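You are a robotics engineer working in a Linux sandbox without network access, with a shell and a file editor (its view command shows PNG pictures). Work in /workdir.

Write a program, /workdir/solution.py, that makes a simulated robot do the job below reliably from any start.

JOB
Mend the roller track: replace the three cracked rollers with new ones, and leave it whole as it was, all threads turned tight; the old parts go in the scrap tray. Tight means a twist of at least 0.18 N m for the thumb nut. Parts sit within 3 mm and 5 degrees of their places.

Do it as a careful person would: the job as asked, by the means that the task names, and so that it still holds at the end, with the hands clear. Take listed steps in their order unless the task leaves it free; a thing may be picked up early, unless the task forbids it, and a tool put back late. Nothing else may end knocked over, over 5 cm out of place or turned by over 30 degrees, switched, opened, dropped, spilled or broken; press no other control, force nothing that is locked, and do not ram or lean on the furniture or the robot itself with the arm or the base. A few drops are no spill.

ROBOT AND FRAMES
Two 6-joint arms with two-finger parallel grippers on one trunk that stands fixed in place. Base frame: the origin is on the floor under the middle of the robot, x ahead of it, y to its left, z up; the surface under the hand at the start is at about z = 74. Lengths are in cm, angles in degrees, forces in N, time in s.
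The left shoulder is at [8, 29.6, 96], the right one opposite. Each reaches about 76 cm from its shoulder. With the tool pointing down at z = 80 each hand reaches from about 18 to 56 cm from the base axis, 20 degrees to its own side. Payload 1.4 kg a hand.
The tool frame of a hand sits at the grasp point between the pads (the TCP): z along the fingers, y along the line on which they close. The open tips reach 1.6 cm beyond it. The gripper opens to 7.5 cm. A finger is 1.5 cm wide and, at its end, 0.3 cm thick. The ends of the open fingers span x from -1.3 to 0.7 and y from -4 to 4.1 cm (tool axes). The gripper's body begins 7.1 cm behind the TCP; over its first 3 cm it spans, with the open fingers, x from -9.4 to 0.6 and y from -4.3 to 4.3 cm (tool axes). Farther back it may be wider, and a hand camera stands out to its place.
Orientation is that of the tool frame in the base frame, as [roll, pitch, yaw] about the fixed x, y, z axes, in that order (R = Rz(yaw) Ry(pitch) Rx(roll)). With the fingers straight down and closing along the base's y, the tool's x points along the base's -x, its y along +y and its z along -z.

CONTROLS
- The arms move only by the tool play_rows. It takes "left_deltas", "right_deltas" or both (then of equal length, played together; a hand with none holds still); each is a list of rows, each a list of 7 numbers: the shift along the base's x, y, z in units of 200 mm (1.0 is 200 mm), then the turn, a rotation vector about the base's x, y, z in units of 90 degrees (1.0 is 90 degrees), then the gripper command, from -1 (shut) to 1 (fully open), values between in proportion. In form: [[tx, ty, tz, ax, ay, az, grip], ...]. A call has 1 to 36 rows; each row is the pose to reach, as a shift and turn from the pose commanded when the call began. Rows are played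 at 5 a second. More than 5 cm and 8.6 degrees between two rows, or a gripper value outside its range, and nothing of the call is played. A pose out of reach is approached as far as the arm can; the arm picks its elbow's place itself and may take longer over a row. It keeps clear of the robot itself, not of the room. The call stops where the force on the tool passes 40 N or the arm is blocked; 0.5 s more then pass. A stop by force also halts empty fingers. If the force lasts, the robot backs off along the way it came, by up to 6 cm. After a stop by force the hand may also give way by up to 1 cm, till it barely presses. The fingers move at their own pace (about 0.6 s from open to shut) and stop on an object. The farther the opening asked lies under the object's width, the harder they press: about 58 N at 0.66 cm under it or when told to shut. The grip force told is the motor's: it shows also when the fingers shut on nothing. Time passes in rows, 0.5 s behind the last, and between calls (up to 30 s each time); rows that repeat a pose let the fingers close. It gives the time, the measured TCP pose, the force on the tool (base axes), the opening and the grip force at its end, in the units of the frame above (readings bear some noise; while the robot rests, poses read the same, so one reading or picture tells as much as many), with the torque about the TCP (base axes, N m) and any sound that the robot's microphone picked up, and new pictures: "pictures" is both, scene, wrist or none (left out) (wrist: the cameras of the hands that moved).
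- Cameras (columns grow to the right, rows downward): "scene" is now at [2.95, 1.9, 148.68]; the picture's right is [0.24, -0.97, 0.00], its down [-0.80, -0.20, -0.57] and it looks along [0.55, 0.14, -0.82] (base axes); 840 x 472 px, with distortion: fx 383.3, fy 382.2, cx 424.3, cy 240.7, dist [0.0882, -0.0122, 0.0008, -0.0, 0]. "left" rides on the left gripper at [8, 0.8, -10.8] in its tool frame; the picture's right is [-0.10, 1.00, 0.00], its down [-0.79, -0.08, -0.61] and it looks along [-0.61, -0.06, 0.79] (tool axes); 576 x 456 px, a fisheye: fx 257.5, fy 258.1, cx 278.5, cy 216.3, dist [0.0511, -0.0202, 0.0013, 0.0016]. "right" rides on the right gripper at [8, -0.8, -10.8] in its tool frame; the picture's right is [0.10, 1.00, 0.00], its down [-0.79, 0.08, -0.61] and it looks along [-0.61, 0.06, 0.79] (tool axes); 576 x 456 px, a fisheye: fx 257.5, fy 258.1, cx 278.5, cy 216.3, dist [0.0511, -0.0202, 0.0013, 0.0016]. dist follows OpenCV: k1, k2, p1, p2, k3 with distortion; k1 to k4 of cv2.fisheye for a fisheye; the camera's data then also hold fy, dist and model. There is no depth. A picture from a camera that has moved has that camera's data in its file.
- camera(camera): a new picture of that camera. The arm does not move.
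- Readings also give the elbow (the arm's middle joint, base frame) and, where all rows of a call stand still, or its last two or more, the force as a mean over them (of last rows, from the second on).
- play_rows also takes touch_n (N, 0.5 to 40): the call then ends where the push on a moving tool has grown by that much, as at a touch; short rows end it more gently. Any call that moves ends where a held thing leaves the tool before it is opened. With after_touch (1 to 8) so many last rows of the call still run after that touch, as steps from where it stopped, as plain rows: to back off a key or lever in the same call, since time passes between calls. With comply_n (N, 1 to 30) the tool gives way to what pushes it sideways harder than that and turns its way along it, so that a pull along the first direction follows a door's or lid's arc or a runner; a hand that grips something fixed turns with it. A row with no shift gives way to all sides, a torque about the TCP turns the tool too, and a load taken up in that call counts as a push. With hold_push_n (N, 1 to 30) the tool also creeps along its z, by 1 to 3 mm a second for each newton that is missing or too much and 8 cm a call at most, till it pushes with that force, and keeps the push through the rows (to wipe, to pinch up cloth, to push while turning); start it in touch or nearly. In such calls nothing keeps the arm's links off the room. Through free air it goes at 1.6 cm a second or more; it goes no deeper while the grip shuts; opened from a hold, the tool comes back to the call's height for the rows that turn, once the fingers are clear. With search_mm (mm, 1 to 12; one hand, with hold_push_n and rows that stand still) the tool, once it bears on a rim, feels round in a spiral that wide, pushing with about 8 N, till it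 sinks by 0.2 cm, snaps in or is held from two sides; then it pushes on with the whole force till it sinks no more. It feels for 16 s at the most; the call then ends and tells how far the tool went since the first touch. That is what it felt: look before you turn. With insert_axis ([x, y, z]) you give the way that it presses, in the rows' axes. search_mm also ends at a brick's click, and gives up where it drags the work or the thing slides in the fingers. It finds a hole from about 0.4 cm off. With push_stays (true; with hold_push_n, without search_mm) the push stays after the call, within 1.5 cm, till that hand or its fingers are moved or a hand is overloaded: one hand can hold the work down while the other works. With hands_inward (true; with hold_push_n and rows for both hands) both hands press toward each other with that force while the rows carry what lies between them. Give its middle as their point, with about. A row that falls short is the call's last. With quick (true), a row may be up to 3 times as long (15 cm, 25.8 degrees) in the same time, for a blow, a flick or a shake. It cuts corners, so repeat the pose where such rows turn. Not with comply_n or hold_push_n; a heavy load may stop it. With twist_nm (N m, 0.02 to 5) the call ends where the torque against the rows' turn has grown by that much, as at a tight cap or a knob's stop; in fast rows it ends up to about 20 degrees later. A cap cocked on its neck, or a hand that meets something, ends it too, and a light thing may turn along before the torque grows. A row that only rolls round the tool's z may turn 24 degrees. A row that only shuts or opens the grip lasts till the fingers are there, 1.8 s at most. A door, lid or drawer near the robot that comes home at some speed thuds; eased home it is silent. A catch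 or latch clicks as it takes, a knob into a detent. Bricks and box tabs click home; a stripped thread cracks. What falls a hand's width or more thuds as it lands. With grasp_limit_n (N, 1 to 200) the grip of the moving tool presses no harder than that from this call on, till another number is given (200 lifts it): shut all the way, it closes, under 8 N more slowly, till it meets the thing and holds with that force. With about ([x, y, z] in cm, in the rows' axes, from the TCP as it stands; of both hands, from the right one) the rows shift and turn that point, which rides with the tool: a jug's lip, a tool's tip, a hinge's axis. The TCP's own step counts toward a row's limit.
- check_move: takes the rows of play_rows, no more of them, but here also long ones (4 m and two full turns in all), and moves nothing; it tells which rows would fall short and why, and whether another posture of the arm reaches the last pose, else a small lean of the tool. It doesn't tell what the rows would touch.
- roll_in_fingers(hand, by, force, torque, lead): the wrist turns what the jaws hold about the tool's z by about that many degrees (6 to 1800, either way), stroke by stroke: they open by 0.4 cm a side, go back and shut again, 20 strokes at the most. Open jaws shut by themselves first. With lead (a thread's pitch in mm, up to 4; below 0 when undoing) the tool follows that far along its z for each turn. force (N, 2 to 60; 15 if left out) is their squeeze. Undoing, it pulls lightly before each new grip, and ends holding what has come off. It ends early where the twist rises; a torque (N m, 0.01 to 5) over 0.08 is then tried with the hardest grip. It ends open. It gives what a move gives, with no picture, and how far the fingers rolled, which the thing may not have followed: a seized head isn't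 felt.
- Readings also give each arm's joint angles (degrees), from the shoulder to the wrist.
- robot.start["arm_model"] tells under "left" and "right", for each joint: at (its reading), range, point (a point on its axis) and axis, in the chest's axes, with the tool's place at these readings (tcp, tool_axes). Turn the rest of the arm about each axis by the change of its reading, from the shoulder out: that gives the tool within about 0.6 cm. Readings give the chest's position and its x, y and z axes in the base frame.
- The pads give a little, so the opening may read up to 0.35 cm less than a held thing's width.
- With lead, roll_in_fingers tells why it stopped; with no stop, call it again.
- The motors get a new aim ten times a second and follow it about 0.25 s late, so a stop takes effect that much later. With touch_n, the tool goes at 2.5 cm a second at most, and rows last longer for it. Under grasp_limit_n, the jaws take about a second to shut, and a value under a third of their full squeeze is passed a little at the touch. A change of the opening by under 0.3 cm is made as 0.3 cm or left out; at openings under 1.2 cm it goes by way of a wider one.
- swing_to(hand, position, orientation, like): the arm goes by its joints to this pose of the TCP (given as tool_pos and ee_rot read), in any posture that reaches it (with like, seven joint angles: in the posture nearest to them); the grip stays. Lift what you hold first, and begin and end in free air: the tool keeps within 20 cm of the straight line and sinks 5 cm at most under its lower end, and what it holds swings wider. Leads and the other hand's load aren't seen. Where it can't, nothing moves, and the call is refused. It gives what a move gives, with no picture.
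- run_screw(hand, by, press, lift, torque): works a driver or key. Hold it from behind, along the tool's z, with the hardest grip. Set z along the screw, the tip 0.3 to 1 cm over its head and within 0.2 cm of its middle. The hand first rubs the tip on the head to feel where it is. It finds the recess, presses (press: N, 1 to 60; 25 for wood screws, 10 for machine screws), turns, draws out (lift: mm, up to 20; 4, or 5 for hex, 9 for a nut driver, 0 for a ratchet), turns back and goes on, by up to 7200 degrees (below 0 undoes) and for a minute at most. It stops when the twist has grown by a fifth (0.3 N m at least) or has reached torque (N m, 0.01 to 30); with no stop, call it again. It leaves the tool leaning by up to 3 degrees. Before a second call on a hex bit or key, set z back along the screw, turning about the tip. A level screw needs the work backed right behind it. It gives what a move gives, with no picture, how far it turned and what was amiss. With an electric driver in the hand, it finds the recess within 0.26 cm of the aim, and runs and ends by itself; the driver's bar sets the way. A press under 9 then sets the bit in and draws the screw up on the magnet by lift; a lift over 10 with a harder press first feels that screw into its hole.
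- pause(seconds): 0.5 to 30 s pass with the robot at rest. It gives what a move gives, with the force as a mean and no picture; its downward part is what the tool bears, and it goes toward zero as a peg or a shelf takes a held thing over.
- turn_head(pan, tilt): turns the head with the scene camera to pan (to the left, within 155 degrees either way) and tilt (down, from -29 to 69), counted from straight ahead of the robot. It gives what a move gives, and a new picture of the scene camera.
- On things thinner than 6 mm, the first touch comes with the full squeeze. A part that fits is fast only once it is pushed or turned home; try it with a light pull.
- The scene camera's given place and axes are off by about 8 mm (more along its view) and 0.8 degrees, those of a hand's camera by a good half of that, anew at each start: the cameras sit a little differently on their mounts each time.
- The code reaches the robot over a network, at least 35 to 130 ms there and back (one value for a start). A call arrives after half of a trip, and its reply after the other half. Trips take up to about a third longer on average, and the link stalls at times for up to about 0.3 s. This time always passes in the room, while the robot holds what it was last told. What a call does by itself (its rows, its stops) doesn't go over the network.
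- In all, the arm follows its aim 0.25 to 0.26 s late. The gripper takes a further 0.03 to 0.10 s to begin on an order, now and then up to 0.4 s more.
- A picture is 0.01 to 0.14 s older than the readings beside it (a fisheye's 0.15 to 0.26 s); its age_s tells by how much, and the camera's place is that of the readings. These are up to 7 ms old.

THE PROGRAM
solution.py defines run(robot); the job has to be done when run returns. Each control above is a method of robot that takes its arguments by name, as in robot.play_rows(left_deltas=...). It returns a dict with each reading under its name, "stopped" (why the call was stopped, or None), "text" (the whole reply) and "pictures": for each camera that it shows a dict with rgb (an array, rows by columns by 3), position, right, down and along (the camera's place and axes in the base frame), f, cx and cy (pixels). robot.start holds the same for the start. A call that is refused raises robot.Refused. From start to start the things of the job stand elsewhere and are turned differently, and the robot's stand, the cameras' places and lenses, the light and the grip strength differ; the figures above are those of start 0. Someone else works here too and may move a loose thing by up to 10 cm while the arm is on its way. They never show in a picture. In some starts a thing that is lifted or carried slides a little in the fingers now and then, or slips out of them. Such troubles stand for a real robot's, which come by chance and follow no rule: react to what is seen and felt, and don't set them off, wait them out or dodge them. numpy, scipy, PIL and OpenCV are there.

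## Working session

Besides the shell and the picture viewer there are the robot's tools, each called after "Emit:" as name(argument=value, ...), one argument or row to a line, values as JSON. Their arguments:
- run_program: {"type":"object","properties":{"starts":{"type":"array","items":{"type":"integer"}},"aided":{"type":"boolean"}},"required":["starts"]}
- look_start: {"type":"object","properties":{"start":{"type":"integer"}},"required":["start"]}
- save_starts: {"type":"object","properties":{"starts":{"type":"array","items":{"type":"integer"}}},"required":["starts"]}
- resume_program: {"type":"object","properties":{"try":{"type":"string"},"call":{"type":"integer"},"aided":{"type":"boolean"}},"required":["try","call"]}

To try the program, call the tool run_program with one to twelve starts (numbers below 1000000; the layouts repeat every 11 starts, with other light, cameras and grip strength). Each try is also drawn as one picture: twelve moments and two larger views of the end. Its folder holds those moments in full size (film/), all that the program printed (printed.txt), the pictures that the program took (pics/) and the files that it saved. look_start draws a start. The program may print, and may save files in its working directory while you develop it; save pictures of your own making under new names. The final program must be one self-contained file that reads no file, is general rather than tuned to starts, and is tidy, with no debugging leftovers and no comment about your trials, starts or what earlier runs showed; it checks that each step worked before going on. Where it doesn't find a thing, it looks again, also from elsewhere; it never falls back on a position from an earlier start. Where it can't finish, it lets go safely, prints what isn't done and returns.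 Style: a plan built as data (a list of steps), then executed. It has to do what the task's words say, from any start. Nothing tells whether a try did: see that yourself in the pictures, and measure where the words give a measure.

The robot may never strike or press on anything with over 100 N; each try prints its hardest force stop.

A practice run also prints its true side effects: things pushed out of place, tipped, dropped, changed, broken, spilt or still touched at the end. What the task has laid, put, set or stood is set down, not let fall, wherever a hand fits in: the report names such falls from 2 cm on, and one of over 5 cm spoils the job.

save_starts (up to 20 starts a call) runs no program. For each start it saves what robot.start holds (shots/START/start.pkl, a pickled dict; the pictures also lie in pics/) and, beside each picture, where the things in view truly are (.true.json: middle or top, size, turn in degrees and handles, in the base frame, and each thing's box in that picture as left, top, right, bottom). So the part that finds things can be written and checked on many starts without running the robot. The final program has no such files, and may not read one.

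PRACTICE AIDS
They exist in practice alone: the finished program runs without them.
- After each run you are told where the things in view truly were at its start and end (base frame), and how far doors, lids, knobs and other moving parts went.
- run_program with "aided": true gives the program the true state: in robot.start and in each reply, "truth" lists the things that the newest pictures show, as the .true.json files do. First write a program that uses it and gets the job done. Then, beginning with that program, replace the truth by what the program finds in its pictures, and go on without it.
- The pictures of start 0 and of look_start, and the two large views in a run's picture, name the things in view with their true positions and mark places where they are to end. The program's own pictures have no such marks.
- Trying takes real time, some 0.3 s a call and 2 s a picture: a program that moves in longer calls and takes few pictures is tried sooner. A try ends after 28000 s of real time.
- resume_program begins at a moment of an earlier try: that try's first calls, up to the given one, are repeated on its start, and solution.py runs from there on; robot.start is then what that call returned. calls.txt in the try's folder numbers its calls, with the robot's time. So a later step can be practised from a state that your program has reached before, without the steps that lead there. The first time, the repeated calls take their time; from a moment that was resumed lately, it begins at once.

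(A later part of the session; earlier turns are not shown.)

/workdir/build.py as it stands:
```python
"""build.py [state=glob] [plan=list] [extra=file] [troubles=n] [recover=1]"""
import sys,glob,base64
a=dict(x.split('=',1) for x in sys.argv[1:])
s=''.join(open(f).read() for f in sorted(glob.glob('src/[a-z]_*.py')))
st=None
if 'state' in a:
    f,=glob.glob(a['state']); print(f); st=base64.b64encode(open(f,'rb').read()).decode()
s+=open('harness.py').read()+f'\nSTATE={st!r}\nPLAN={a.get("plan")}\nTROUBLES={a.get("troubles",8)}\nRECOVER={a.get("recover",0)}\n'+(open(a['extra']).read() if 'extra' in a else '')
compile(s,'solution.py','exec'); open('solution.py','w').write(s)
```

```bash
cd /workdir; cat src/e_bench.py
```

```text
# ---------------------------------------------------------------- where things are

ASIDE = hand_pose((27, 45, 99))
CARRY, CLEAR = TABLE + 11.5, TABLE + 9.0  # least heights of the tool and of its load on their way
NUDGES = [(0, 0, 0), (1, 0, 0), (-1, 0, 0), (0, 1, 0), (0, -1, 0)]


class Bench:
    """Keeps the places of the track and of the parts up to date from the pictures."""

    def __init__(self, robot):
        self.robot, self.arm = robot, Arm(robot, "left")
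        self.track = self.ground = self.held = None
        self.nut, self.bar, self.tray = Nut(on_stud(0, 0)), Bar(BAR_SEAT), Tray()
        self.rollers = [Roller("blue", in_slot(slot)) for slot in SLOTS]
        self.scene_fix = np.eye(4)

    def roller_in(self, slot):
        return next((r for r in self.rollers if r.seat is not None and r.seat[1, 3] == slot), None)

    def place_of(self, part):
        if part is self.held:
            return self.arm.tool @ part.in_hand
        return part.T if part.seat is None else self.track @ part.seat

    def held_in_track(self):
        return inv(self.track) @ self.place_of(self.held)

    def unseat(self, part):
        part.T, part.seat = self.place_of(part), None

    def track_shapes(self, without=None):
        fitted = [p for p in (self.nut, self.bar, *self.rollers) if p.seat is not None and p is not without]
        return sum((part.fitted_shapes() for part in fitted), frame_shapes(self.bar.seat is None))

    def load(self):
        return [(self.held.shapes, self.place_of(self.held))] if self.held else []

    def in_tray(self, T):
        if self.tray.T is None:
            return False
        return bool((np.abs((inv(self.tray.T) @ T)[:3, 3]) < (6, 6, 3.5)).all())

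    # ------------------------------------------------------------ the track

    def scene(self):
        view = View(self.robot.camera(camera="scene")["pictures"]["scene"])
        view.place = self.scene_fix @ view.place
        return view

    def fit_track(self, view):
        return Fit(view, self.track_shapes(), self.track, (1.5, 1.5, 1, 3, 3, 4), self.load())

    def catch_track(self, view, guesses):
        """Like fit_track, for guesses that may be some centimetres off."""
        return max((Fit(view, self.track_shapes(), guess, (3, 3, 1.5, 5, 5, 8), self.load(), WIDE,
                        begin=guess @ pose(1.8 * np.array(nudge)))
                    for guess in (levelled(T, TABLE) for T in guesses) for nudge in NUDGES),
                   key=lambda fit: fit.count)

    def observe(self):
        """Looks at what the hand holds, and at the track."""
        view = self.arm.look()
        if self.held:
            self.see_held()
        fit = self.fit_track(view)
        if fit.share < 0.6:
            fit = max(fit, self.catch_track(view, [self.track]), key=lambda fit: fit.share)
        if fit.share < 0.45:
            raise Trouble("the track is not where it was")
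        self.track = fit.T

    def sits_well(self, part):
        """Whether the last picture shows a fitted part in its seat."""
        seat = self.track @ part.seat
        fit = Fit(self.arm.look(), part.shapes, seat, np.minimum(part.spread, (0.5, 0.5, 0.5, 2, 2, 2)),
                  [(self.track_shapes(part), self.track)], (6, 4, 3, 2, 2))
        off = np.abs(apply(inv(seat) @ fit.T, part.corners()) - part.corners()).max()
        note("sits", part.name, part.seat[1, 3], fit.share, fit.count, off)
        return fit.share > 0.5 and off < 0.55

    # ------------------------------------------------------------ the parts

    def see_held(self):
        """Notes how the held part lies in the fingers; tells whether the picture shows it."""
        part = self.held
        if self.arm.width < part.width - 0.7:
            raise Trouble(f"the {part.name} has slipped out")
        view, expected, others = self.arm.look(), self.place_of(part), [(self.track_shapes(), self.track)]
        for give, reaches, least in ((1, NEAR, 0.5), (2, WIDE, 0.65)):
            fit = Fit(view, part.shapes, expected, give * np.array(part.slide), others, reaches, 0.3)
            if part.is_shown(fit, least):
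                part.in_hand = inv(self.arm.tool) @ fit.T
                return True
        note("held unseen", part.name, fit.share, fit.firm, fit.count)
        return False

    def match(self, part, guess, reaches, nudge=(0, 0, 0)):
        return Fit(self.arm.look(), part.shapes, guess, part.spread,
                   [(self.track_shapes(part), self.track)] + self.load(), reaches, 0.3, guess @ pose(nudge))

    def see(self, part):
        """Looks at a part that is about where it is expected, and gives its pose."""
        if part.seat is not None:
            self.observe()
            return self.place_of(part)
        fits = [self.match(part, part.T, WIDE[3:])]
        if min(fits[0].share, fits[0].firm) < 0.65:
            fits += [self.match(part, part.T, WIDE[2:], nudge) for nudge in NUDGES]
        fit = max(fits, key=lambda fit: fit.share + fit.firm)
        if not part.is_shown(fit, 0.45):
            note("unseen", part.name, fit.share, fit.firm, fit.count)
            raise Trouble(f"the {part.name} is not where it was")
        part.T = fit.T
        return part.T

    def is_another(self, part, T, view):
        """Whether what is seen at T is a like thing that is known to be there, or is off the table."""
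        if not (22 < T[0, 3] < 64 and -30 < T[1, 3] < 64 and -1.5 < T[2, 3] - TABLE < 10.5):
            return True
        if self.track is None:
            return False
        twins = [self.place_of(r)[:3, 3] for r in self.rollers
                 if r.seat is not None and r is not part and r.name == part.name]
        twins += [apply(self.track, (RAIL, 0, z)) for kind, z in ((self.bar, 5.4), (self.nut, 7.3)) if part is kind]
        eye = view.place[:3, 3]
        in_line = any(np.linalg.norm(np.cross(unit(T[:3, 3] - eye), twin - eye)) < 1.4 for twin in twins)
        return in_line or (part.name == "cracked roller" and self.in_tray(T))

    def search(self, part, view, heights):
        """Level poses at which a picture shows something like the part, those near its last place first."""
        yaws = [0] if part is self.nut else np.arange(-90, 90, 3)
        found = [T for height in heights for T in TopView(view, TABLE + height).search(part.pattern, yaws)
                 if not self.is_another(part, T, view)]
        last = self.place_of(part)
        return found if last is None else sorted(found, key=lambda T: np.linalg.norm((T - last)[:2, 3]))

    def open_seats(self, part):
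        return {self.nut: [on_stud(THREAD_LENGTH, 0)], self.bar: [BAR_SEAT], self.tray: []}.get(
            part, [in_slot(slot) for slot in SLOTS if not self.roller_in(slot)])

    def note_seat(self, part):
        """Notes it if a part that was thought to be loose is in a seat of the track."""
        there = inv(self.track) @ part.T
        for seat in self.open_seats(part):
            square = part is self.nut or abs(there[0, 0]) > np.cos(np.radians(2.5))
            if square and (np.abs((there - seat)[:3, 3]) < (0.6, 0.6, 1.2 if part is self.nut else 0.4)).all():
                part.seat = seat

    def spot(self, part, guess):
        """Makes out a part in the hand's picture, at the guess or anywhere round it."""
        view = self.arm.look()
        fits = [self.match(part, guess, WIDE[3:])]
        if min(fits[0].share, fits[0].firm) < 0.7 or self.is_another(part, fits[0].T, view):
            fits += [self.match(part, guess, WIDE[2:], 1.3 * np.array(nudge)) for nudge in NUDGES]
            for height, slope in part.lies:
                places = [guess] + [self.track @ seat for seat in self.open_seats(part)]
                for T in [levelled(T, TABLE + height) for T in places] + self.search(part, view, [height])[:4]:
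                    fits.append(self.match(part, T @ pose(turn=(0, slope, 0)), WIDE[1:]))
        fits = [fit for fit in fits if part.is_shown(fit, 0.6) and not self.is_another(part, fit.T, view)]
        fits.sort(key=lambda fit: 0.03 * np.linalg.norm((fit.T - guess)[:2, 3]) - fit.share - fit.firm)
        note("spot", part.name, [(round(f.share, 2), round(f.firm, 2), f.count, twist_of(f.T), np.linalg.norm((f.T - guess)[:2, 3]).round(1)) for f in fits[:1]], len(fits))
        if fits:
            part.T = fits[0].T
            self.note_seat(part)
        return bool(fits)

    # ------------------------------------------------------------ room

    def crowding(self, part, hand):
        """How many points of the open hand at that pose would be in other things than the part."""
        fingers = self.arm.finger_outlines(part.width + 1.5)
        points = apply(raised(hand, -0.2), np.vstack(fingers + [self.arm.BULK]))
        things = [(self.track_shapes(part), self.track)] + [
            (p.shapes, p.T) for p in (self.tray, self.nut, self.bar, *self.rollers)
            if p is not part and p is not self.held and p.seat is None and p.T is not None]
        return sum(int(shape.hides(apply(inv(T), hand[:3, 3] + (0, 0, 500)), apply(inv(T), points)).sum())
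                   for shapes, T in things for shape in shapes if shape.solid)

    def best_grip(self, part, T):
        """The part's pose, turned to suit, and a grip on it that is within reach and has room."""
        if part is self.nut:
            T = flat(*T[:3, 3], yaw_of(self.track))
        poses = sorted((T @ pose(turn=(0, 0, turn)) for turn in part.turns), key=lambda T: -T[0, 0])
        ways = [(T, grip) for grip in part.grips for T in poses if self.arm.reaches(T @ grip)]
        return min(ways, key=lambda way: self.crowding(part, way[0] @ way[1]), default=None)

    def free_lane(self):
        """Where across the scrap tray the held roller finds most room; of equal places, the outermost."""
        view, across, lanes = self.arm.look(), np.arange(-6.4, 6.5, 0.2), np.arange(-3.9, 3.2, 0.2)
        points = apply(self.tray.T, [(x, y, 0) for y in across for x in np.arange(-7, 1)])
        uv, to = view.project(points), inv(self.place_of(self.held))
        seen = view.usable(uv) & ~self.held.shapes[0].hides(apply(to, view.place[:3, 3]), apply(to, points))
        covered, seen = (a.reshape(len(across), -1).sum(1) for a in (seen * (1 - view.sample(view.tint["red"], uv)), seen))
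        taken = np.clip(2 * covered / (seen + 0.01) - 0.7, 0, 1)
        note("tray", "".join(str(min(int(10 * t), 9)) for t in taken))
        return lanes[np.argmin(np.clip(2.6 - np.abs(lanes[:, None] - across), 0, 1) @ taken - 0.05 * np.abs(lanes))]

    def free_spot(self, part):
        """A place for the part on the bare table, by choice in front of the track; it is then taken."""
        ground, yaw = self.ground, yaw_of(self.track)
        room = np.array(part.size[:2]) + (6.5 if part is self.nut else 3)
        wish = apply(self.track, {self.nut: (-15.5, 0, 0), self.bar: (-21.5, 0, 0)}.get(part, (-12, 27, 0)))
        cost = (np.linalg.norm(ground.points - wish, axis=2)
                + 300 * np.maximum(0.97 - ground.score([("table", 0, 0, *room, 1.0)], yaw), 0))
        for cell in np.argsort(cost, axis=None)[:3000:10]:
            T = flat(*ground.points.reshape(-1, 3)[cell, :2], TABLE + part.size[2] / 2, yaw)
            if self.arm.reaches(T @ part.grips[0]) and not self.crowding(part, T @ part.grips[0]):
                taken = np.abs(apply(inv(T), ground.points)[..., :2]) < np.array(part.size[:2]) / 2 + 1.5
                ground.maps["table"][taken.all(2)] = 0
                return T
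        raise Trouble(f"there is no room for the {part.name}")
```

```bash
cd /workdir; cat src/f_hands.py src/g_job.py
```

```text
# ---------------------------------------------------------------- finding, taking and setting down

class Handler(Bench):
    """Moves the hand by what the pictures show."""

    def hand_for(self, T):
        return T @ inv(self.held.in_hand)

    def aloft(self, hand):
        """That pose of the hand, lifted till it and its load clear all that stands on the table."""
        lack = CARRY - hand[2, 3]
        if self.held:
            lack = max(lack, CLEAR - apply(hand @ self.held.in_hand, self.held.corners())[:, 2].min())
        return raised(hand, max(lack, 0))

    def travel(self, goal, pace=1.0):
        """Goes straight to a near goal; to a far one up, across and down."""
        start = self.arm.aim
        step = step_between(start, goal)
        far = np.linalg.norm(step[:2]) > 2 or np.linalg.norm(step[3:]) > 15
        ends = [self.aloft(T) for T in (start, goal) if far and self.aloft(T)[2, 3] > T[2, 3] + 0.05]
        self.arm.settle(*ends, goal, pace=pace)

    def steer(self, locate, within, looks=3):
        """Looks and corrects until the tool is at the pose that locate gives."""
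        for _ in range(looks):
            goal = locate()
            miss = step_between(self.arm.tool, goal)
            if np.linalg.norm(miss[:3]) < within and np.linalg.norm(miss[3:]) < 6 * within:
                break
            self.travel(goal, 0.6)

    def bring(self, place, within=0.1):
        """Steers the held part to a place in the track."""
        def locate():
            self.observe()
            if not (self.see_held() and self.held_well(1.2)):
                raise Trouble(f"the {self.held.name} has shifted in the fingers")
            return self.hand_for(self.track @ place)
        self.steer(locate, within)

    def push(self, place):
        """Presses the held part toward a place in the track, and tells where it got to."""
        self.arm.press(self.hand_for(self.track @ place), pace=0.2)
        self.observe()
        return self.held_in_track()

    def lookouts(self):
        """Pictures of the table: from the head with the arm aside, then from the hand above it."""
        self.travel(ASIDE)
        yield self.scene()
        for x, y in ((42, 12), (42, 38), (40, -8), (50, 25), (34, 25)):
            self.travel(hand_pose((x, y, TABLE + 20), 0, 25))
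            yield self.arm.look()

    def guesses(self, part):
        if self.place_of(part) is not None:
            yield self.place_of(part)
        for view in self.lookouts():
            yield from self.search(part, view, sorted({part.lies[0][0], part.lies[-1][0]}))[:3]

    def look_for(self, part):
        """Brings the hand over a part, wherever it now is; tells whether it was found."""
        if part.seat is not None:
            self.travel(self.aloft(self.place_of(part) @ part.grips[0]))
            self.observe()
            if part is self.nut or self.sits_well(part):
                return True
            self.unseat(part)
        for guess in self.guesses(part):
            way = self.best_grip(part, levelled(guess, min(guess[2, 3], TABLE + 7)))
            if way:
                self.travel(self.aloft(way[0] @ way[1]))
                if self.spot(part, guess):
                    return True
        return False

    def find(self, part):
        if not self.look_for(part):
            raise Trouble(f"the {part.name} is not to be seen")

    def take(self, part):
        """Grips a part that has been found."""
        arm, grip = self.arm, part.grips[0]
        if part.seat is None:
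            way = self.best_grip(part, part.T)
            if way is None:
                raise Trouble(f"the {part.name} is out of reach")
            part.T, grip = way
        arm.set_jaws(part.width + 1.5)
        self.steer(lambda: raised(self.see(part) @ grip, 3), 0.4)
        self.steer(lambda: self.see(part) @ grip, 0.13, 4)
        note("take", part.name, step_between(arm.tool, self.place_of(part) @ grip))
        arm.set_jaws(0)
        if abs(arm.width - part.width + 0.1) > 0.35:
            raise Trouble(f"the {part.name} is not between the fingers")
        self.hold(part)

    def hold(self, part):
        part.T = self.see(part)
        part.in_hand = inv(self.arm.tool) @ part.T
        self.held, part.seat, part.aside = part, None, False

    def held_well(self, slack=1.0):
        slid = twist_of(self.held.grips[0] @ self.held.in_hand)
        return bool((np.abs(slid) < slack * np.array(self.held.leeway)).all())

    def lift(self):
        self.arm.move(raised(self.arm.aim, 2.5), pace=0.4)
        self.see_held()

    def lift_to_fit(self):
        """Lifts the part just taken; if that shifts it in the fingers, it goes back for a new grip."""
        hand, proper = self.arm.aim, self.held_well()
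        self.lift()
        name = self.held.name
        note("slid", name, twist_of(self.held.grips[0] @ self.held.in_hand))
        if not self.held_well():
            if proper:
                self.arm.press(hand)
                self.see_held()
                self.let_go()
            raise Trouble(f"the {name} has to be gripped anew")

    def let_go(self, seat=None):
        part = self.held
        part.T, part.seat, self.held = self.place_of(part), seat, None
        self.arm.set_jaws(part.width + 1.2)
        self.arm.move(raised(self.arm.aim, 4.5), pace=0.6)

    def lower(self, T):
        """Lowers the held part toward T till it rests; tells how far above T that is."""
        self.travel(raised(self.hand_for(T), 4))
        self.see_held()
        self.arm.press(raised(self.hand_for(T), 1.2), pace=0.5)
        if (self.place_of(self.held) - T)[2, 3] < 2.0:
            self.arm.press(self.arm.bearing_down(self.hand_for(T), 2))
        note("lowered", self.held.name, step_between(T, self.place_of(self.held)), self.arm.reading("force"))
        return (self.place_of(self.held) - T)[2, 3]

    def put_aside(self):
        part = self.held
        if self.lower(self.free_spot(part)) > 0.9:
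            self.lift()
            raise Trouble(f"something lies where the {part.name} was to go")
        self.let_go()
        self.see(part)
        part.aside = True


# ---------------------------------------------------------------- the steps

STROKE = (-75, 69)  # yaws of the hand between which it turns the nut
CLIMB = PITCH * (STROKE[1] - STROKE[0]) / 360
TILT = 8.3  # a roller tilted so far clears the near rail and still fits under the far bar
TIGHT = 0.38  # N m as read: well over the 0.18 asked, also after the wrist's own friction
OFFSETS = [(0, 0), (0, 0), (-1, 0), (0, 1), (0, -1), (1, 0), (-1, 1), (1, -1), (-1, -1), (1, 1)]


class Job(Handler):
    def __init__(self, robot):
        super().__init__(robot)
        self.idle_arm = Arm(robot, "right")
        self.surveyed, self.threaded, self.tight = False, True, True
        # Where the pictures place the bar and the nut while the stud centres them.
        self.bar_bias, self.nut_bias = np.zeros(3), np.zeros(3)

    # ------------------------------------------------------------ taking stock

    def find_track(self):
        """Finds the track from the head, which is turned if need be; gives the picture."""
        self.travel(ASIDE)
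        for pan, tilt in ((None, None), (25, 50), (0, 50), (12, 60)):
            if pan is not None:
                self.robot.turn_head(pan=pan, tilt=tilt)
            scene = self.scene()
            guesses = TopView(scene, TABLE + 6).search(TRACK_PATTERN, np.arange(-45, 46, 3), 0.3, 2)
            fit = self.catch_track(scene, guesses) if guesses else None
            note("track in scene", fit and (fit.share, fit.count))
            if fit and fit.share > 0.38:
                self.track = fit.T
                return scene
        raise Trouble("the track is not to be seen")

    def survey(self):
        """Learns how the cameras and the fingers truly sit, and where everything is."""
        arm = self.arm
        self.idle_arm.move(hand_pose((28, -38, 97)))
        for lookout in (hand_pose((42, 32, 104), 0, 65), hand_pose((42, 40, 104), 25, 75), ASIDE):
            arm.move(lookout)
            if arm.find_mount():
                break
        scene = self.find_track()
        self.rollers = []
        for slot in SLOTS:
            top = scene.project(apply(self.track, [(x, slot, 5.4) for x in np.arange(-5, 6)]))
            colour = "blue" if scene.sample(scene.tint["blue"], top).mean() > 0.5 else "pale"
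            self.rollers.append(Roller(colour, in_slot(slot)))
        if sum(roller.cracked for roller in self.rollers) != 3:
            raise Trouble("the three cracked rollers are not told from the others")
        in_scene = self.fit_track(scene).T
        self.track, sightings = levelled(in_scene, TABLE), []
        for at, yaw, lean in (((-10, 0, 15), 0, 10), ((-6, 10, 12), 0, 35), ((-6, -10, 12), 0, 35),
                              ((-RAIL, 0, 13), STROKE[1], 0), ((-RAIL, 0, 13), STROKE[0], 0)):
            arm.settle(self.track @ hand_pose(at, yaw, lean))
            fit = self.catch_track(arm.look(), [self.track])
            note("sighting", fit.share, twist_of(fit.T))
            if fit.share < 0.55 or sightings and np.linalg.norm((fit.T - self.track)[:3, 3]) > 2.5:
                raise Trouble("the track is not where it was")
            sightings.append((arm.tool, fit.T))
            if len(sightings) in (1, 5):
                self.track = arm.find_skew(sightings)
        fix = self.track @ inv(in_scene)
        self.scene_fix, scene.place, arm.view = fix @ self.scene_fix, fix @ scene.place, None
        self.ground = TopView(scene, TABLE)
        self.tray.T = next(iter(self.search(self.tray, scene, [2.4])), None)
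        places = sorted(self.search(Roller("blue"), scene, [2.4])[:3], key=lambda T: T[1, 3])
        self.rollers += [Roller("blue", T=T) for T in (places + [None] * 3)[:3]]
        self.surveyed = True
        note("survey", twist_of(arm.skew), twist_of(self.track), [r.colour for r in self.rollers], [T[:3, 3] for T in places], self.tray.T[:3, 3])

    def far_tip(self):
        """Where the held roller's far axle is in the track."""
        return apply(self.held_in_track(), (AXLE_REACH, 0, 0))

    def is_hooked(self):
        """Whether the hand holds a roller whose far axle is under the far bar."""
        return isinstance(self.held, Roller) and bool((np.abs(self.far_tip() - (8.7, 0, 4.1)) < (1.1, 15, 0.6)).all())

    def get_clear(self):
        """Lifts the hand out of the work; it keeps hold of a part that is free to come along."""
        arm, part = self.arm, self.held
        arm.play([arm.aim] * 2, may_stop=True)
        if part and (arm.width < part.width - 0.7 or self.is_hooked()):
            self.unseat(part)
            self.held = None
        if not self.held:
            arm.play([arm.aim] * 2, [np.clip(arm.width + 1.2, 3.5, 7.5)] * 2, may_stop=True)
        arm.play(arm.line(self.aloft(raised(arm.aim, 2)), pace=0.4), may_stop=True)

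    def take_stock(self):
        if not self.surveyed:
            return self.survey()
        self.ground = TopView(self.find_track(), TABLE)
        self.track = levelled(self.track, TABLE)
        if self.held and self.held.name != "cracked roller":
            self.put_aside()
        if not self.held:
            self.look_over_rollers()

    def look_over_rollers(self):
        """Finds the sound rollers that have left their seats; tells whether there are none."""
        doubtful = []
        for side in (1, -1):
            self.travel(self.track @ hand_pose((-7, 7.8 * side, 12), 0, 30))
            self.observe()
            doubtful += [r for r in self.rollers if r.seat is not None and r.seat[1, 3] * side > 0
                         and not r.cracked and not self.sits_well(r)]
        for roller in doubtful:
            self.look_for(roller)
        return all(roller.seat is not None for roller in doubtful)

    def check_rollers(self):
        if not self.look_over_rollers():
            raise Trouble("a roller is out of its slots")

    # ------------------------------------------------------------ the nut

    def nut_rise(self):
        return (self.nut.seat - on_stud(0, 0))[2, 3]

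    def nut_hand(self, rise, yaw):
        return self.track @ on_stud(rise, yaw) @ self.nut.grips[0]

    def swing(self, rise, begin, end, climb=0.0, step=8.0):
        """Rows that turn the hand round the stud."""
        count = int(np.ceil(abs(end - begin) / step))
        return self.arm.line(self.nut_hand(rise, begin)) + [
            self.nut_hand(rise + climb * t, begin + (end - begin) * t) for t in np.arange(1, count + 1) / count]

    def grip_nut(self, yaw):
        self.nut.seat = seat = on_stud(self.nut_rise(), yaw)
        self.find(self.nut)
        self.take(self.nut)
        self.held, self.nut.seat = None, seat

    def regrip_nut(self, begin, end, look):
        arm, rise = self.arm, self.nut_rise()
        arm.set_jaws(4.3)
        path = self.swing(rise, begin, end)
        arm.play(path + arm.shiver(path[-1]))
        self.nut.seat = on_stud(rise, end)
        if look:
            self.steer(lambda: self.see(self.nut) @ self.nut.grips[0], 0.15, 2)
        arm.set_jaws(0)
        if abs(arm.width - self.nut.width) > 0.4:
            self.unseat(self.nut)
            raise Trouble("the thumb nut is not between the fingers")

    def comes_off(self, hand):
        """A light pull on the nut, from that pose of the hand; it is undone if the thread holds."""
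        low = self.arm.tool[2, 3]
        self.arm.move(raised(hand, 1.3))
        note("pull", self.arm.tool[2, 3] - low, self.arm.reading("force"))
        if self.arm.tool[2, 3] - low > 0.3:
            return True
        self.arm.move(hand)
        return False

    def unscrew_nut(self):
        (begin, end), self.tight = STROKE, False
        self.grip_nut(begin)
        for stroke in range(1, 25):
            self.arm.play(self.swing(self.nut_rise(), begin, end, CLIMB))
            self.nut.seat = seat = on_stud(min(self.nut_rise() + CLIMB, THREAD_LENGTH), end)
            if self.nut_rise() > THREAD_LENGTH - 0.12:
                self.hold(self.nut)
                self.see_held()
                self.nut_bias = np.clip((self.held_in_track() - seat)[:3, 3], -0.25, 0.25)
                note("nut bias", stroke, self.nut_bias)
                if self.comes_off(self.track @ seat @ self.nut.grips[0]):
                    self.threaded = False
                    return
                self.held, self.nut.seat = None, seat
            self.regrip_nut(end, begin, stroke % 4 == 0)
        raise Trouble("the thumb nut does not come off")

    def remove_nut(self):
        if self.nut.seat is None:
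            self.find(self.nut)
        if self.nut.seat is None:
            self.take(self.nut)
        else:
            self.unscrew_nut()
        self.lift()
        self.put_aside()

    def start_nut(self):
        """Sets the nut on the stud and turns it till the thread holds against a pull."""
        arm, (end, begin), rests = self.arm, STROKE, STUD_TOP - 6.2
        self.find(self.nut)
        if self.nut.seat is None:
            self.take(self.nut)
            self.lift_to_fit()
        else:
            self.unscrew_nut()
        self.travel(self.hand_for(self.track @ on_stud(2.4, begin)))
        for dx, dy in OFFSETS[:6]:
            shift = pose(self.nut_bias + (0.2 * dx, 0.2 * dy, 0))
            self.bring(shift @ on_stud(rests + 0.45, begin))
            arm.rub(self.hand_for(self.track @ shift @ on_stud(rests - 0.15, begin)))
            note("nut rubbed", (self.held_in_track() - on_stud(0, 0))[:3, 3], arm.reading("force"))
            hands = [self.hand_for(self.track @ on_stud(THREAD_LENGTH, yaw)) for yaw in np.linspace(begin, end, 21)]
            arm.play(arm.line(arm.bearing_down(hands[0], 2.5))
                     + [stepped(T, step_between(hands[0], arm.bearing_down(hands[0], 2.5))) for T in hands[1:]])
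            note("nut turned", (self.held_in_track() - on_stud(0, 0))[:3, 3], arm.reading("force"))
            if not self.comes_off(hands[-1]):
                self.held, self.nut.seat, self.threaded = None, on_stud(THREAD_LENGTH - CLIMB, end), True
                return
            arm.settle(raised(hands[-1], 1.6), raised(hands[0], 1.6))
        raise Trouble("the thumb nut does not take the thread")

    def tighten_nut(self):
        arm, (end, begin) = self.arm, STROKE
        if arm.opening > 0:
            self.grip_nut(begin)
        else:
            self.regrip_nut(end, begin, True)
        for stroke in range(1, 31):
            rise = self.nut_rise()
            step, twist = (8, 0.4) if rise > 0.15 else (4.2, 0.28)
            free = arm.play(self.swing(rise - 0.1, begin, end, -CLIMB, step), may_stop=True, twist_nm=twist)
            yaw = end if free else yaw_of(inv(self.track) @ arm.tool @ inv(self.nut.grips[0])) - 90
            self.nut.seat = on_stud(max(rise - CLIMB * (begin - yaw) / (begin - end), 0), yaw)
            self.regrip_nut(yaw, begin, stroke % 4 == 0 or not free)
            if (not free or rise == 0) and self.twist_home():
                break
        else:
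            raise Trouble("the thumb nut does not get tight")
        rise = self.nut_rise()
        note("tight after", stroke, rise)
        arm.set_jaws(4.3)
        arm.move(raised(arm.aim, 5), pace=0.6)
        if rise > 0.3:
            self.unscrew_nut()
            raise Trouble("the thumb nut binds before it is down")
        self.nut.seat, self.tight = on_stud(0, 0), True

    def twist_home(self):
        """Turns the nut on by small steps while reading the twist; tells whether it is tight."""
        twists = []
        for yaw in STROKE[1] - np.arange(3, 46, 3):
            self.arm.play([self.nut_hand(self.nut_rise(), yaw)] * 3)
            twists.append(self.arm.reading("moment")[2])
            if np.mean(twists[-2:]) > TIGHT:
                break
        note("twists", np.array(twists))
        if np.mean(sorted(twists)[-2:]) > 0.8 * TIGHT:
            return True
        self.nut.seat = on_stud(max(self.nut_rise() - PITCH * (STROKE[1] - yaw) / 360, 0), yaw)
        self.regrip_nut(yaw, STROKE[1], True)
        return False

    # ------------------------------------------------------------ the bar

    def remove_bar(self):
        self.find(self.bar)
        seated = self.bar.seat is not None
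        self.take(self.bar)
        if seated:
            self.see_held()
            height = (self.held_in_track() - BAR_SEAT)[2, 3]
            self.push(raised(BAR_SEAT, 1.1))
            guided = self.push(raised(BAR_SEAT, 2.1)) - BAR_SEAT
            self.bar_bias = np.clip((*guided[:2, 3], height), -0.25, 0.25)
            note("bar bias", self.bar_bias, guided[2, 3])
            if guided[2, 3] < 1.2:
                self.push(BAR_SEAT)
                raise Trouble("the guide bar does not come up")
        self.lift()
        self.put_aside()

    def seat_bar(self):
        arm, seat, rests = self.arm, pose(self.bar_bias) @ BAR_SEAT, STUD_TOP - RAIL_TOP
        self.find(self.bar)
        if self.bar.seat is not None:
            return
        self.take(self.bar)
        self.lift_to_fit()
        self.travel(self.hand_for(self.track @ raised(seat, rests + 1.3)))
        for dx, dy in OFFSETS:
            place = pose((0.2 * dx, 0.2 * dy, rests)) @ seat
            self.bring(raised(place, 0.45))
            arm.rub(self.hand_for(self.track @ place))
            note("bar rubbed", (self.held_in_track() - seat)[:3, 3], arm.reading("force"))
            arm.press(arm.bearing_down(self.hand_for(self.track @ place), 3.5))
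            self.observe()
            note("bar pressed", twist_of(inv(seat) @ self.held_in_track()), arm.reading("force"))
            if (self.held_in_track() - place)[2, 3] < -0.35:
                break
            arm.settle(self.hand_for(self.track @ raised(place, 0.8)), pace=0.4)
        else:
            raise Trouble("the guide bar does not find the stud")
        for yaw in (0, 0.8, -0.8, 1.5, -1.5):
            if self.push(raised(seat, 0.7) @ pose(turn=(0, 0, yaw)))[2, 3] < seat[2, 3] + 1.15:
                break
            self.push(raised(seat, 1.9) @ pose(turn=(0, 0, yaw)))
        got = inv(seat) @ self.push(raised(seat, -0.6))
        note("bar down", yaw, twist_of(got), arm.reading("force"))
        if got[2, 3] > 0.35:
            arm.move(self.hand_for(self.track @ raised(seat, rests + 1.3)), pace=0.3)
            raise Trouble("the guide bar does not go down")
        self.let_go(BAR_SEAT)
        self.find(self.bar)
        if self.bar.seat is None:
            raise Trouble("the guide bar is not in its seat")

    # ------------------------------------------------------------ the rollers

    def work_free(self):
        """Tilts a roller that is held in the track and draws its far axle from under the bar."""
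        tip = self.far_tip()
        if self.is_hooked():
            slot = min(SLOTS, key=lambda slot: abs(slot - tip[1]))
            for place in ((8.85, 4.03, 4), (8.8, 4.05, TILT), (8.0, 4.15, TILT), (6.7, 4.3, TILT)):
                self.push(in_slot(slot, *place))
                note("draw", self.far_tip(), self.arm.reading("force"))
            if self.is_hooked():
                raise Trouble("the roller does not come out")
        elif (np.abs(tip - (7.5, 0, 2)) < (1, 16, 2)).all():
            self.arm.press(self.track @ pose((-0.8, 0, 0.4)) @ inv(self.track) @ self.arm.aim)

    def scrap_roller(self, roller):
        if self.held is not roller:
            fell_in = roller.seat is None and self.in_tray(levelled(roller.T, TABLE + 2))
            if not self.look_for(roller):
                if fell_in:
                    return self.rollers.remove(roller)
                raise Trouble("the cracked roller is not to be seen")
            self.take(roller)
            self.work_free()
            self.lift()
        # A roller that comes to rest against another settles beside it when it is let go.
        for rest in (0.9, 0.9, 2.0, 2.0, 3.0):
            self.find(self.tray)
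            self.tray.T = (self.best_grip(self.tray, self.tray.T) or [self.tray.T])[0]
            places = [self.tray.T @ pose((-0.5, self.free_lane(), 0), (roll, 0, 0)) for roll in (-12, -20, -30)]
            place = next((T for T in places if self.arm.reaches(self.hand_for(T))), None)
            if place is None:
                raise Trouble("the scrap tray is out of reach")
            note("lane", (inv(self.tray.T) @ place)[1, 3])
            if self.lower(place) < rest:
                self.let_go()
                return self.rollers.remove(roller)
        raise Trouble("there is no room in the scrap tray")

    def fit_roller(self, slot):
        """Takes a sound roller, one that lies on the track before any other, and seats it."""
        arm = self.arm
        roller = min((r for r in self.rollers if r.seat is None and not r.cracked),
                     key=lambda r: np.inf if r.T is None else np.linalg.norm((r.T - self.track)[:2, 3]))
        self.find(roller)
        if roller.seat is not None:
            raise Trouble("the roller is in a seat already")
        self.take(roller)
        self.work_free()
        self.lift_to_fit()
        self.travel(self.hand_for(self.track @ in_slot(slot, 6.6, 7.5, TILT)))
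        for side, lift in OFFSETS:
            y, z = slot + 0.17 * side, 4.55 + 0.2 * lift
            self.bring(in_slot(y, 7.2, z, TILT))
            note("before", apply(self.held_in_track(), (AXLE_REACH, 0, 0)), turn_of(self.held_in_track()))
            sweep = [in_slot(y + 0.3 * np.sin(k * np.pi / 3), min(7.3 + 0.3 * k, 8.5), z - 0.03 * k, TILT)
                     for k in range(1, 13)]
            arm.play([self.hand_for(self.track @ place) for place in sweep])
            self.push(in_slot(y, 8.7, z - 0.3, TILT))
            tip = self.far_tip()
            note("pushed", tip, arm.reading("force"))
            if tip[0] > 8.15 and abs(tip[2] - 4.05) < 0.3:
                break
            arm.settle(self.hand_for(self.track @ in_slot(slot, 7.0, 4.6, TILT)), pace=0.3)
        else:
            self.lift()
            raise Trouble("the axle does not find its slot")
        for place in ((9.3, 4.0, 8), (9.2, 4.0, 4), (8.75, 3.75, -0.3)):
            got = self.push(in_slot(slot, *place))
            note("down", apply(got, (AXLE_REACH, 0, 0)), turn_of(got), arm.reading("force"))
        self.let_go(in_slot(slot))
        self.find(roller)
        if roller.seat is None:
            raise Trouble("the roller is not in its slots")

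    # ------------------------------------------------------------ the end

    def inspect(self):
        self.travel(self.track @ hand_pose((-9, 0, 14), 0, 20))
        self.observe()
        if not self.sits_well(self.bar):
            print("The guide bar is screwed down, but the last picture leaves a doubt about its seat.")
        self.travel(ASIDE)

    def give_up(self):
        """Sets down what the hand holds, if need be just where it is, and draws back."""
        arm = self.arm
        with suppress(Trouble, self.robot.Refused):
            self.get_clear()
            if self.held:
                self.put_aside()
        with suppress(Trouble, self.robot.Refused):
            if self.held:
                arm.play(arm.line(raised(arm.aim, TABLE - arm.aim[2, 3]), pace=0.3), may_stop=True, touch_n=6)
                self.let_go()
            self.travel(ASIDE)


# ---------------------------------------------------------------- the plan

def make_plan(job):
    """The steps that are left, as (what, method, arguments)."""
    cracked = [roller for roller in job.rollers if roller.cracked]
    gaps = [slot for slot in SLOTS if job.roller_in(slot) in [None] + cracked]
    plan = [("scrap the loose cracked roller", "scrap_roller", (r,)) for r in cracked if r.seat is None]
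    if gaps and not job.nut.aside:
        plan += [("take off the near thumb nut", "remove_nut", ())]
    if gaps and not job.bar.aside:
        plan += [("take off the near guide bar", "remove_bar", ())]
    for slot in sorted(gaps, key=lambda slot: job.roller_in(slot) is not None):
        number = SLOTS.index(slot) + 1
        if job.roller_in(slot):
            plan += [(f"scrap cracked roller {number}", "scrap_roller", (job.roller_in(slot),))]
        plan += [(f"fit a sound roller as number {number}", "fit_roller", (slot,))]
    if gaps or job.bar.aside:
        plan += [("check the rollers", "check_rollers", ())]
    if gaps or job.bar.seat is None:
        plan += [("put the guide bar back", "seat_bar", ())]
    if gaps or job.nut.seat is None or not job.threaded:
        plan += [("start the thumb nut", "start_nut", ())]
    if gaps or not job.tight:
        plan += [("tighten the thumb nut", "tighten_nut", ())]
    return plan + [("check the rollers once more", "check_rollers", ()),
                   ("look the track over and clear the hand", "inspect", ())]


def run(robot):
    job, plan, setbacks = Job(robot), [("mend the track", None, ())], []
    while len(setbacks) < 16 and (len(setbacks) < 4 or len(set(setbacks[-4:])) > 1):
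        what = "take stock"
        try:
            if setbacks:
                job.get_clear()
            job.take_stock()
            plan = make_plan(job)
            while plan:
                what, method, arguments = plan[0]
                note("STEP", what, job=job, name=method)
                getattr(job, method)(*arguments)
                plan.pop(0)
            print("The track is mended.")
            return
        except (Trouble, robot.Refused) as trouble:
            note("TROUBLE", what, trouble, job=job, name="trouble")
            print(f"Could not {what}: {trouble}")
            setbacks.append(what)
    job.give_up()
    print("Not done:", "; ".join(what for what, _, _ in plan))
```

```bash
cd /workdir; python build.py; cat dev.py | head -80; ls runs | tail -5
```

```text
import glob,pickle,sys,json,os
for _f in sorted(glob.glob('/workdir/src/[a-z]_*.py')): exec(open(_f).read())
np.set_printoptions(precision=2,suppress=True,linewidth=170)
def toolpose(r,h='left'):
    T=np.eye(4); T[:3,:3]=Rotation.from_euler('xyz',r[h+'_ee_rot'],degrees=True).as_matrix(); T[:3,3]=r[h+'_tool_pos']; return T
def draw(view,fits,s=2,crop=None,label=None):
    im=(255*np.clip(view.lens['rgb']/max(90,np.percentile(view.lens['rgb'],99.5)),0,1)**.7).astype(np.uint8)[:,:,::-1]
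    im=cv2.resize(np.ascontiguousarray(im),None,fx=s,fy=s,interpolation=cv2.INTER_CUBIC)
    for c in cv2.findContours(cv2.resize(view.free,None,fx=s,fy=s,interpolation=0),cv2.RETR_LIST,cv2.CHAIN_APPROX_NONE)[0]: im[c[:,0,1],c[:,0,0]]=(160,160,0)
    for f in fits:
        if not hasattr(f,'last'): continue
        uv,n,miss,clear,col,P=f.last; uv=view.project(apply(f.T,P))
        for p,m,c in zip(uv,miss,clear):
            cv2.circle(im,tuple(np.round(((p+.5)*s-.5)*4).astype(int)),4,(0,255,0) if abs(m)<1.2 and c>.15 else (0,0,255) if c>.15 else (255,0,255),-1,cv2.LINE_AA,2)
    if crop: x,y,w,h=crop; im=np.ascontiguousarray(im[int(y*s):int((y+h)*s),int(x*s):int((x+w)*s)])
    if label: cv2.putText(im,label,(4,16),0,.55,(0,0,0),3); cv2.putText(im,label,(4,16),0,.55,(0,255,255),1)
    return im
def tile(ims,cols,out='/workdir/tmp/a.png'):
    h=max(i.shape[0] for i in ims); w=max(i.shape[1] for i in ims)
    ims=[np.pad(i,((0,h-i.shape[0]),(0,w-i.shape[1]),(0,0))) for i in ims]
    while len(ims)%cols: ims.append(np.zeros_like(ims[0]))
    cv2.imwrite(out,np.vstack([np.hstack(ims[i:i+cols]) for i in range(0,len(ims),cols)]))
def truth(st):
    return [t for c in ('scene','left','right') for t in json.load(open(f'/workdir/shots/{st}/pics/000_{c}.true.json'))['things']]
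import io,zlib
def loads(b):
    class U(pickle.Unpickler):
        def persistent_load(s,x): return None if x=='ROBOT' else globals()[x]
    return U(io.BytesIO(b)).load()
def rundir(r): return glob.glob(f'/workdir/runs/{r}*')[0]
def fits(r): return loads(open(rundir(r)+'/fits.pkl','rb').read())
def picture(r,call,cam='left'):
    cams=[int(l.split()[0]) for l in open(rundir(r)+'/calls.txt') if l.split()[-1] in('camera','turn_head')]
    files=sorted((f for f in glob.glob(rundir(r)+'/pics/*.png') if int(os.path.basename(f).split('_')[0])>0),key=lambda f:int(os.path.basename(f).split('_')[0]))
    p=files[cams.index(call)-len(cams)][:-4]
    j=json.load(open(p+'.json')); j['rgb']=cv2.imread(p+'.png')[:,:,::-1].copy(); return j
def view_of(r,f):
    v=View(picture(r,f['call'],f['cam'])); v.place=f['place']; v.free=np.frombuffer(zlib.decompress(f['free']),np.uint8).reshape(v.free.shape).copy(); return v
def redo(r,f,v=None): return Fit(v or view_of(r,f),f['shapes'],*f['a'],**f['kw'])
def show(r,calls,cols=2,s=1.5,crop=(40,0,500,330)):
    F,_=fits(r); ims=[]; calls=[min({f['call'] for f in F},key=lambda x:abs(x-c)) for c in calls]
    for c in calls:
        fs=[f for f in F if f['call']==c]; best={}
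        for f in fs:
            k=len(f['shapes'])
            if k not in best or f['count']>best[k]['count']: best[k]=f
        v=view_of(r,fs[0]); ims.append(draw(v,[redo(r,f,v) for f in best.values()],s,crop,f"{c} "+' '.join(f"{f['share']:.2f}/{f['count']}" for f in best.values())))
    tile(ims,cols)
def shows(items,cols=3,s=2,crop=(170,110,230,210),pick=lambda f:len(f['shapes'])<6):
    ims=[];cache={}
    for r,c in items:
        F=cache.setdefault(r,None) or fits(r)[0]; cache[r]=F
        c=min({f['call'] for f in F},key=lambda x:abs(x-c))
        f=max((f for f in F if f['call']==c and pick(f)),key=lambda f:f['share']); v=view_of(r,f); q=redo(r,f,v)
        ims.append(draw(v,[q],s,crop,f"{r[4:]} {c} {q.share:.2f} {q.firm:.2f}"))
    tile(ims,cols)
def note(*a,**k): print('   ',*a,end=' ')
021_start5
021_start6
021_start7
021_start8
021_start9
```

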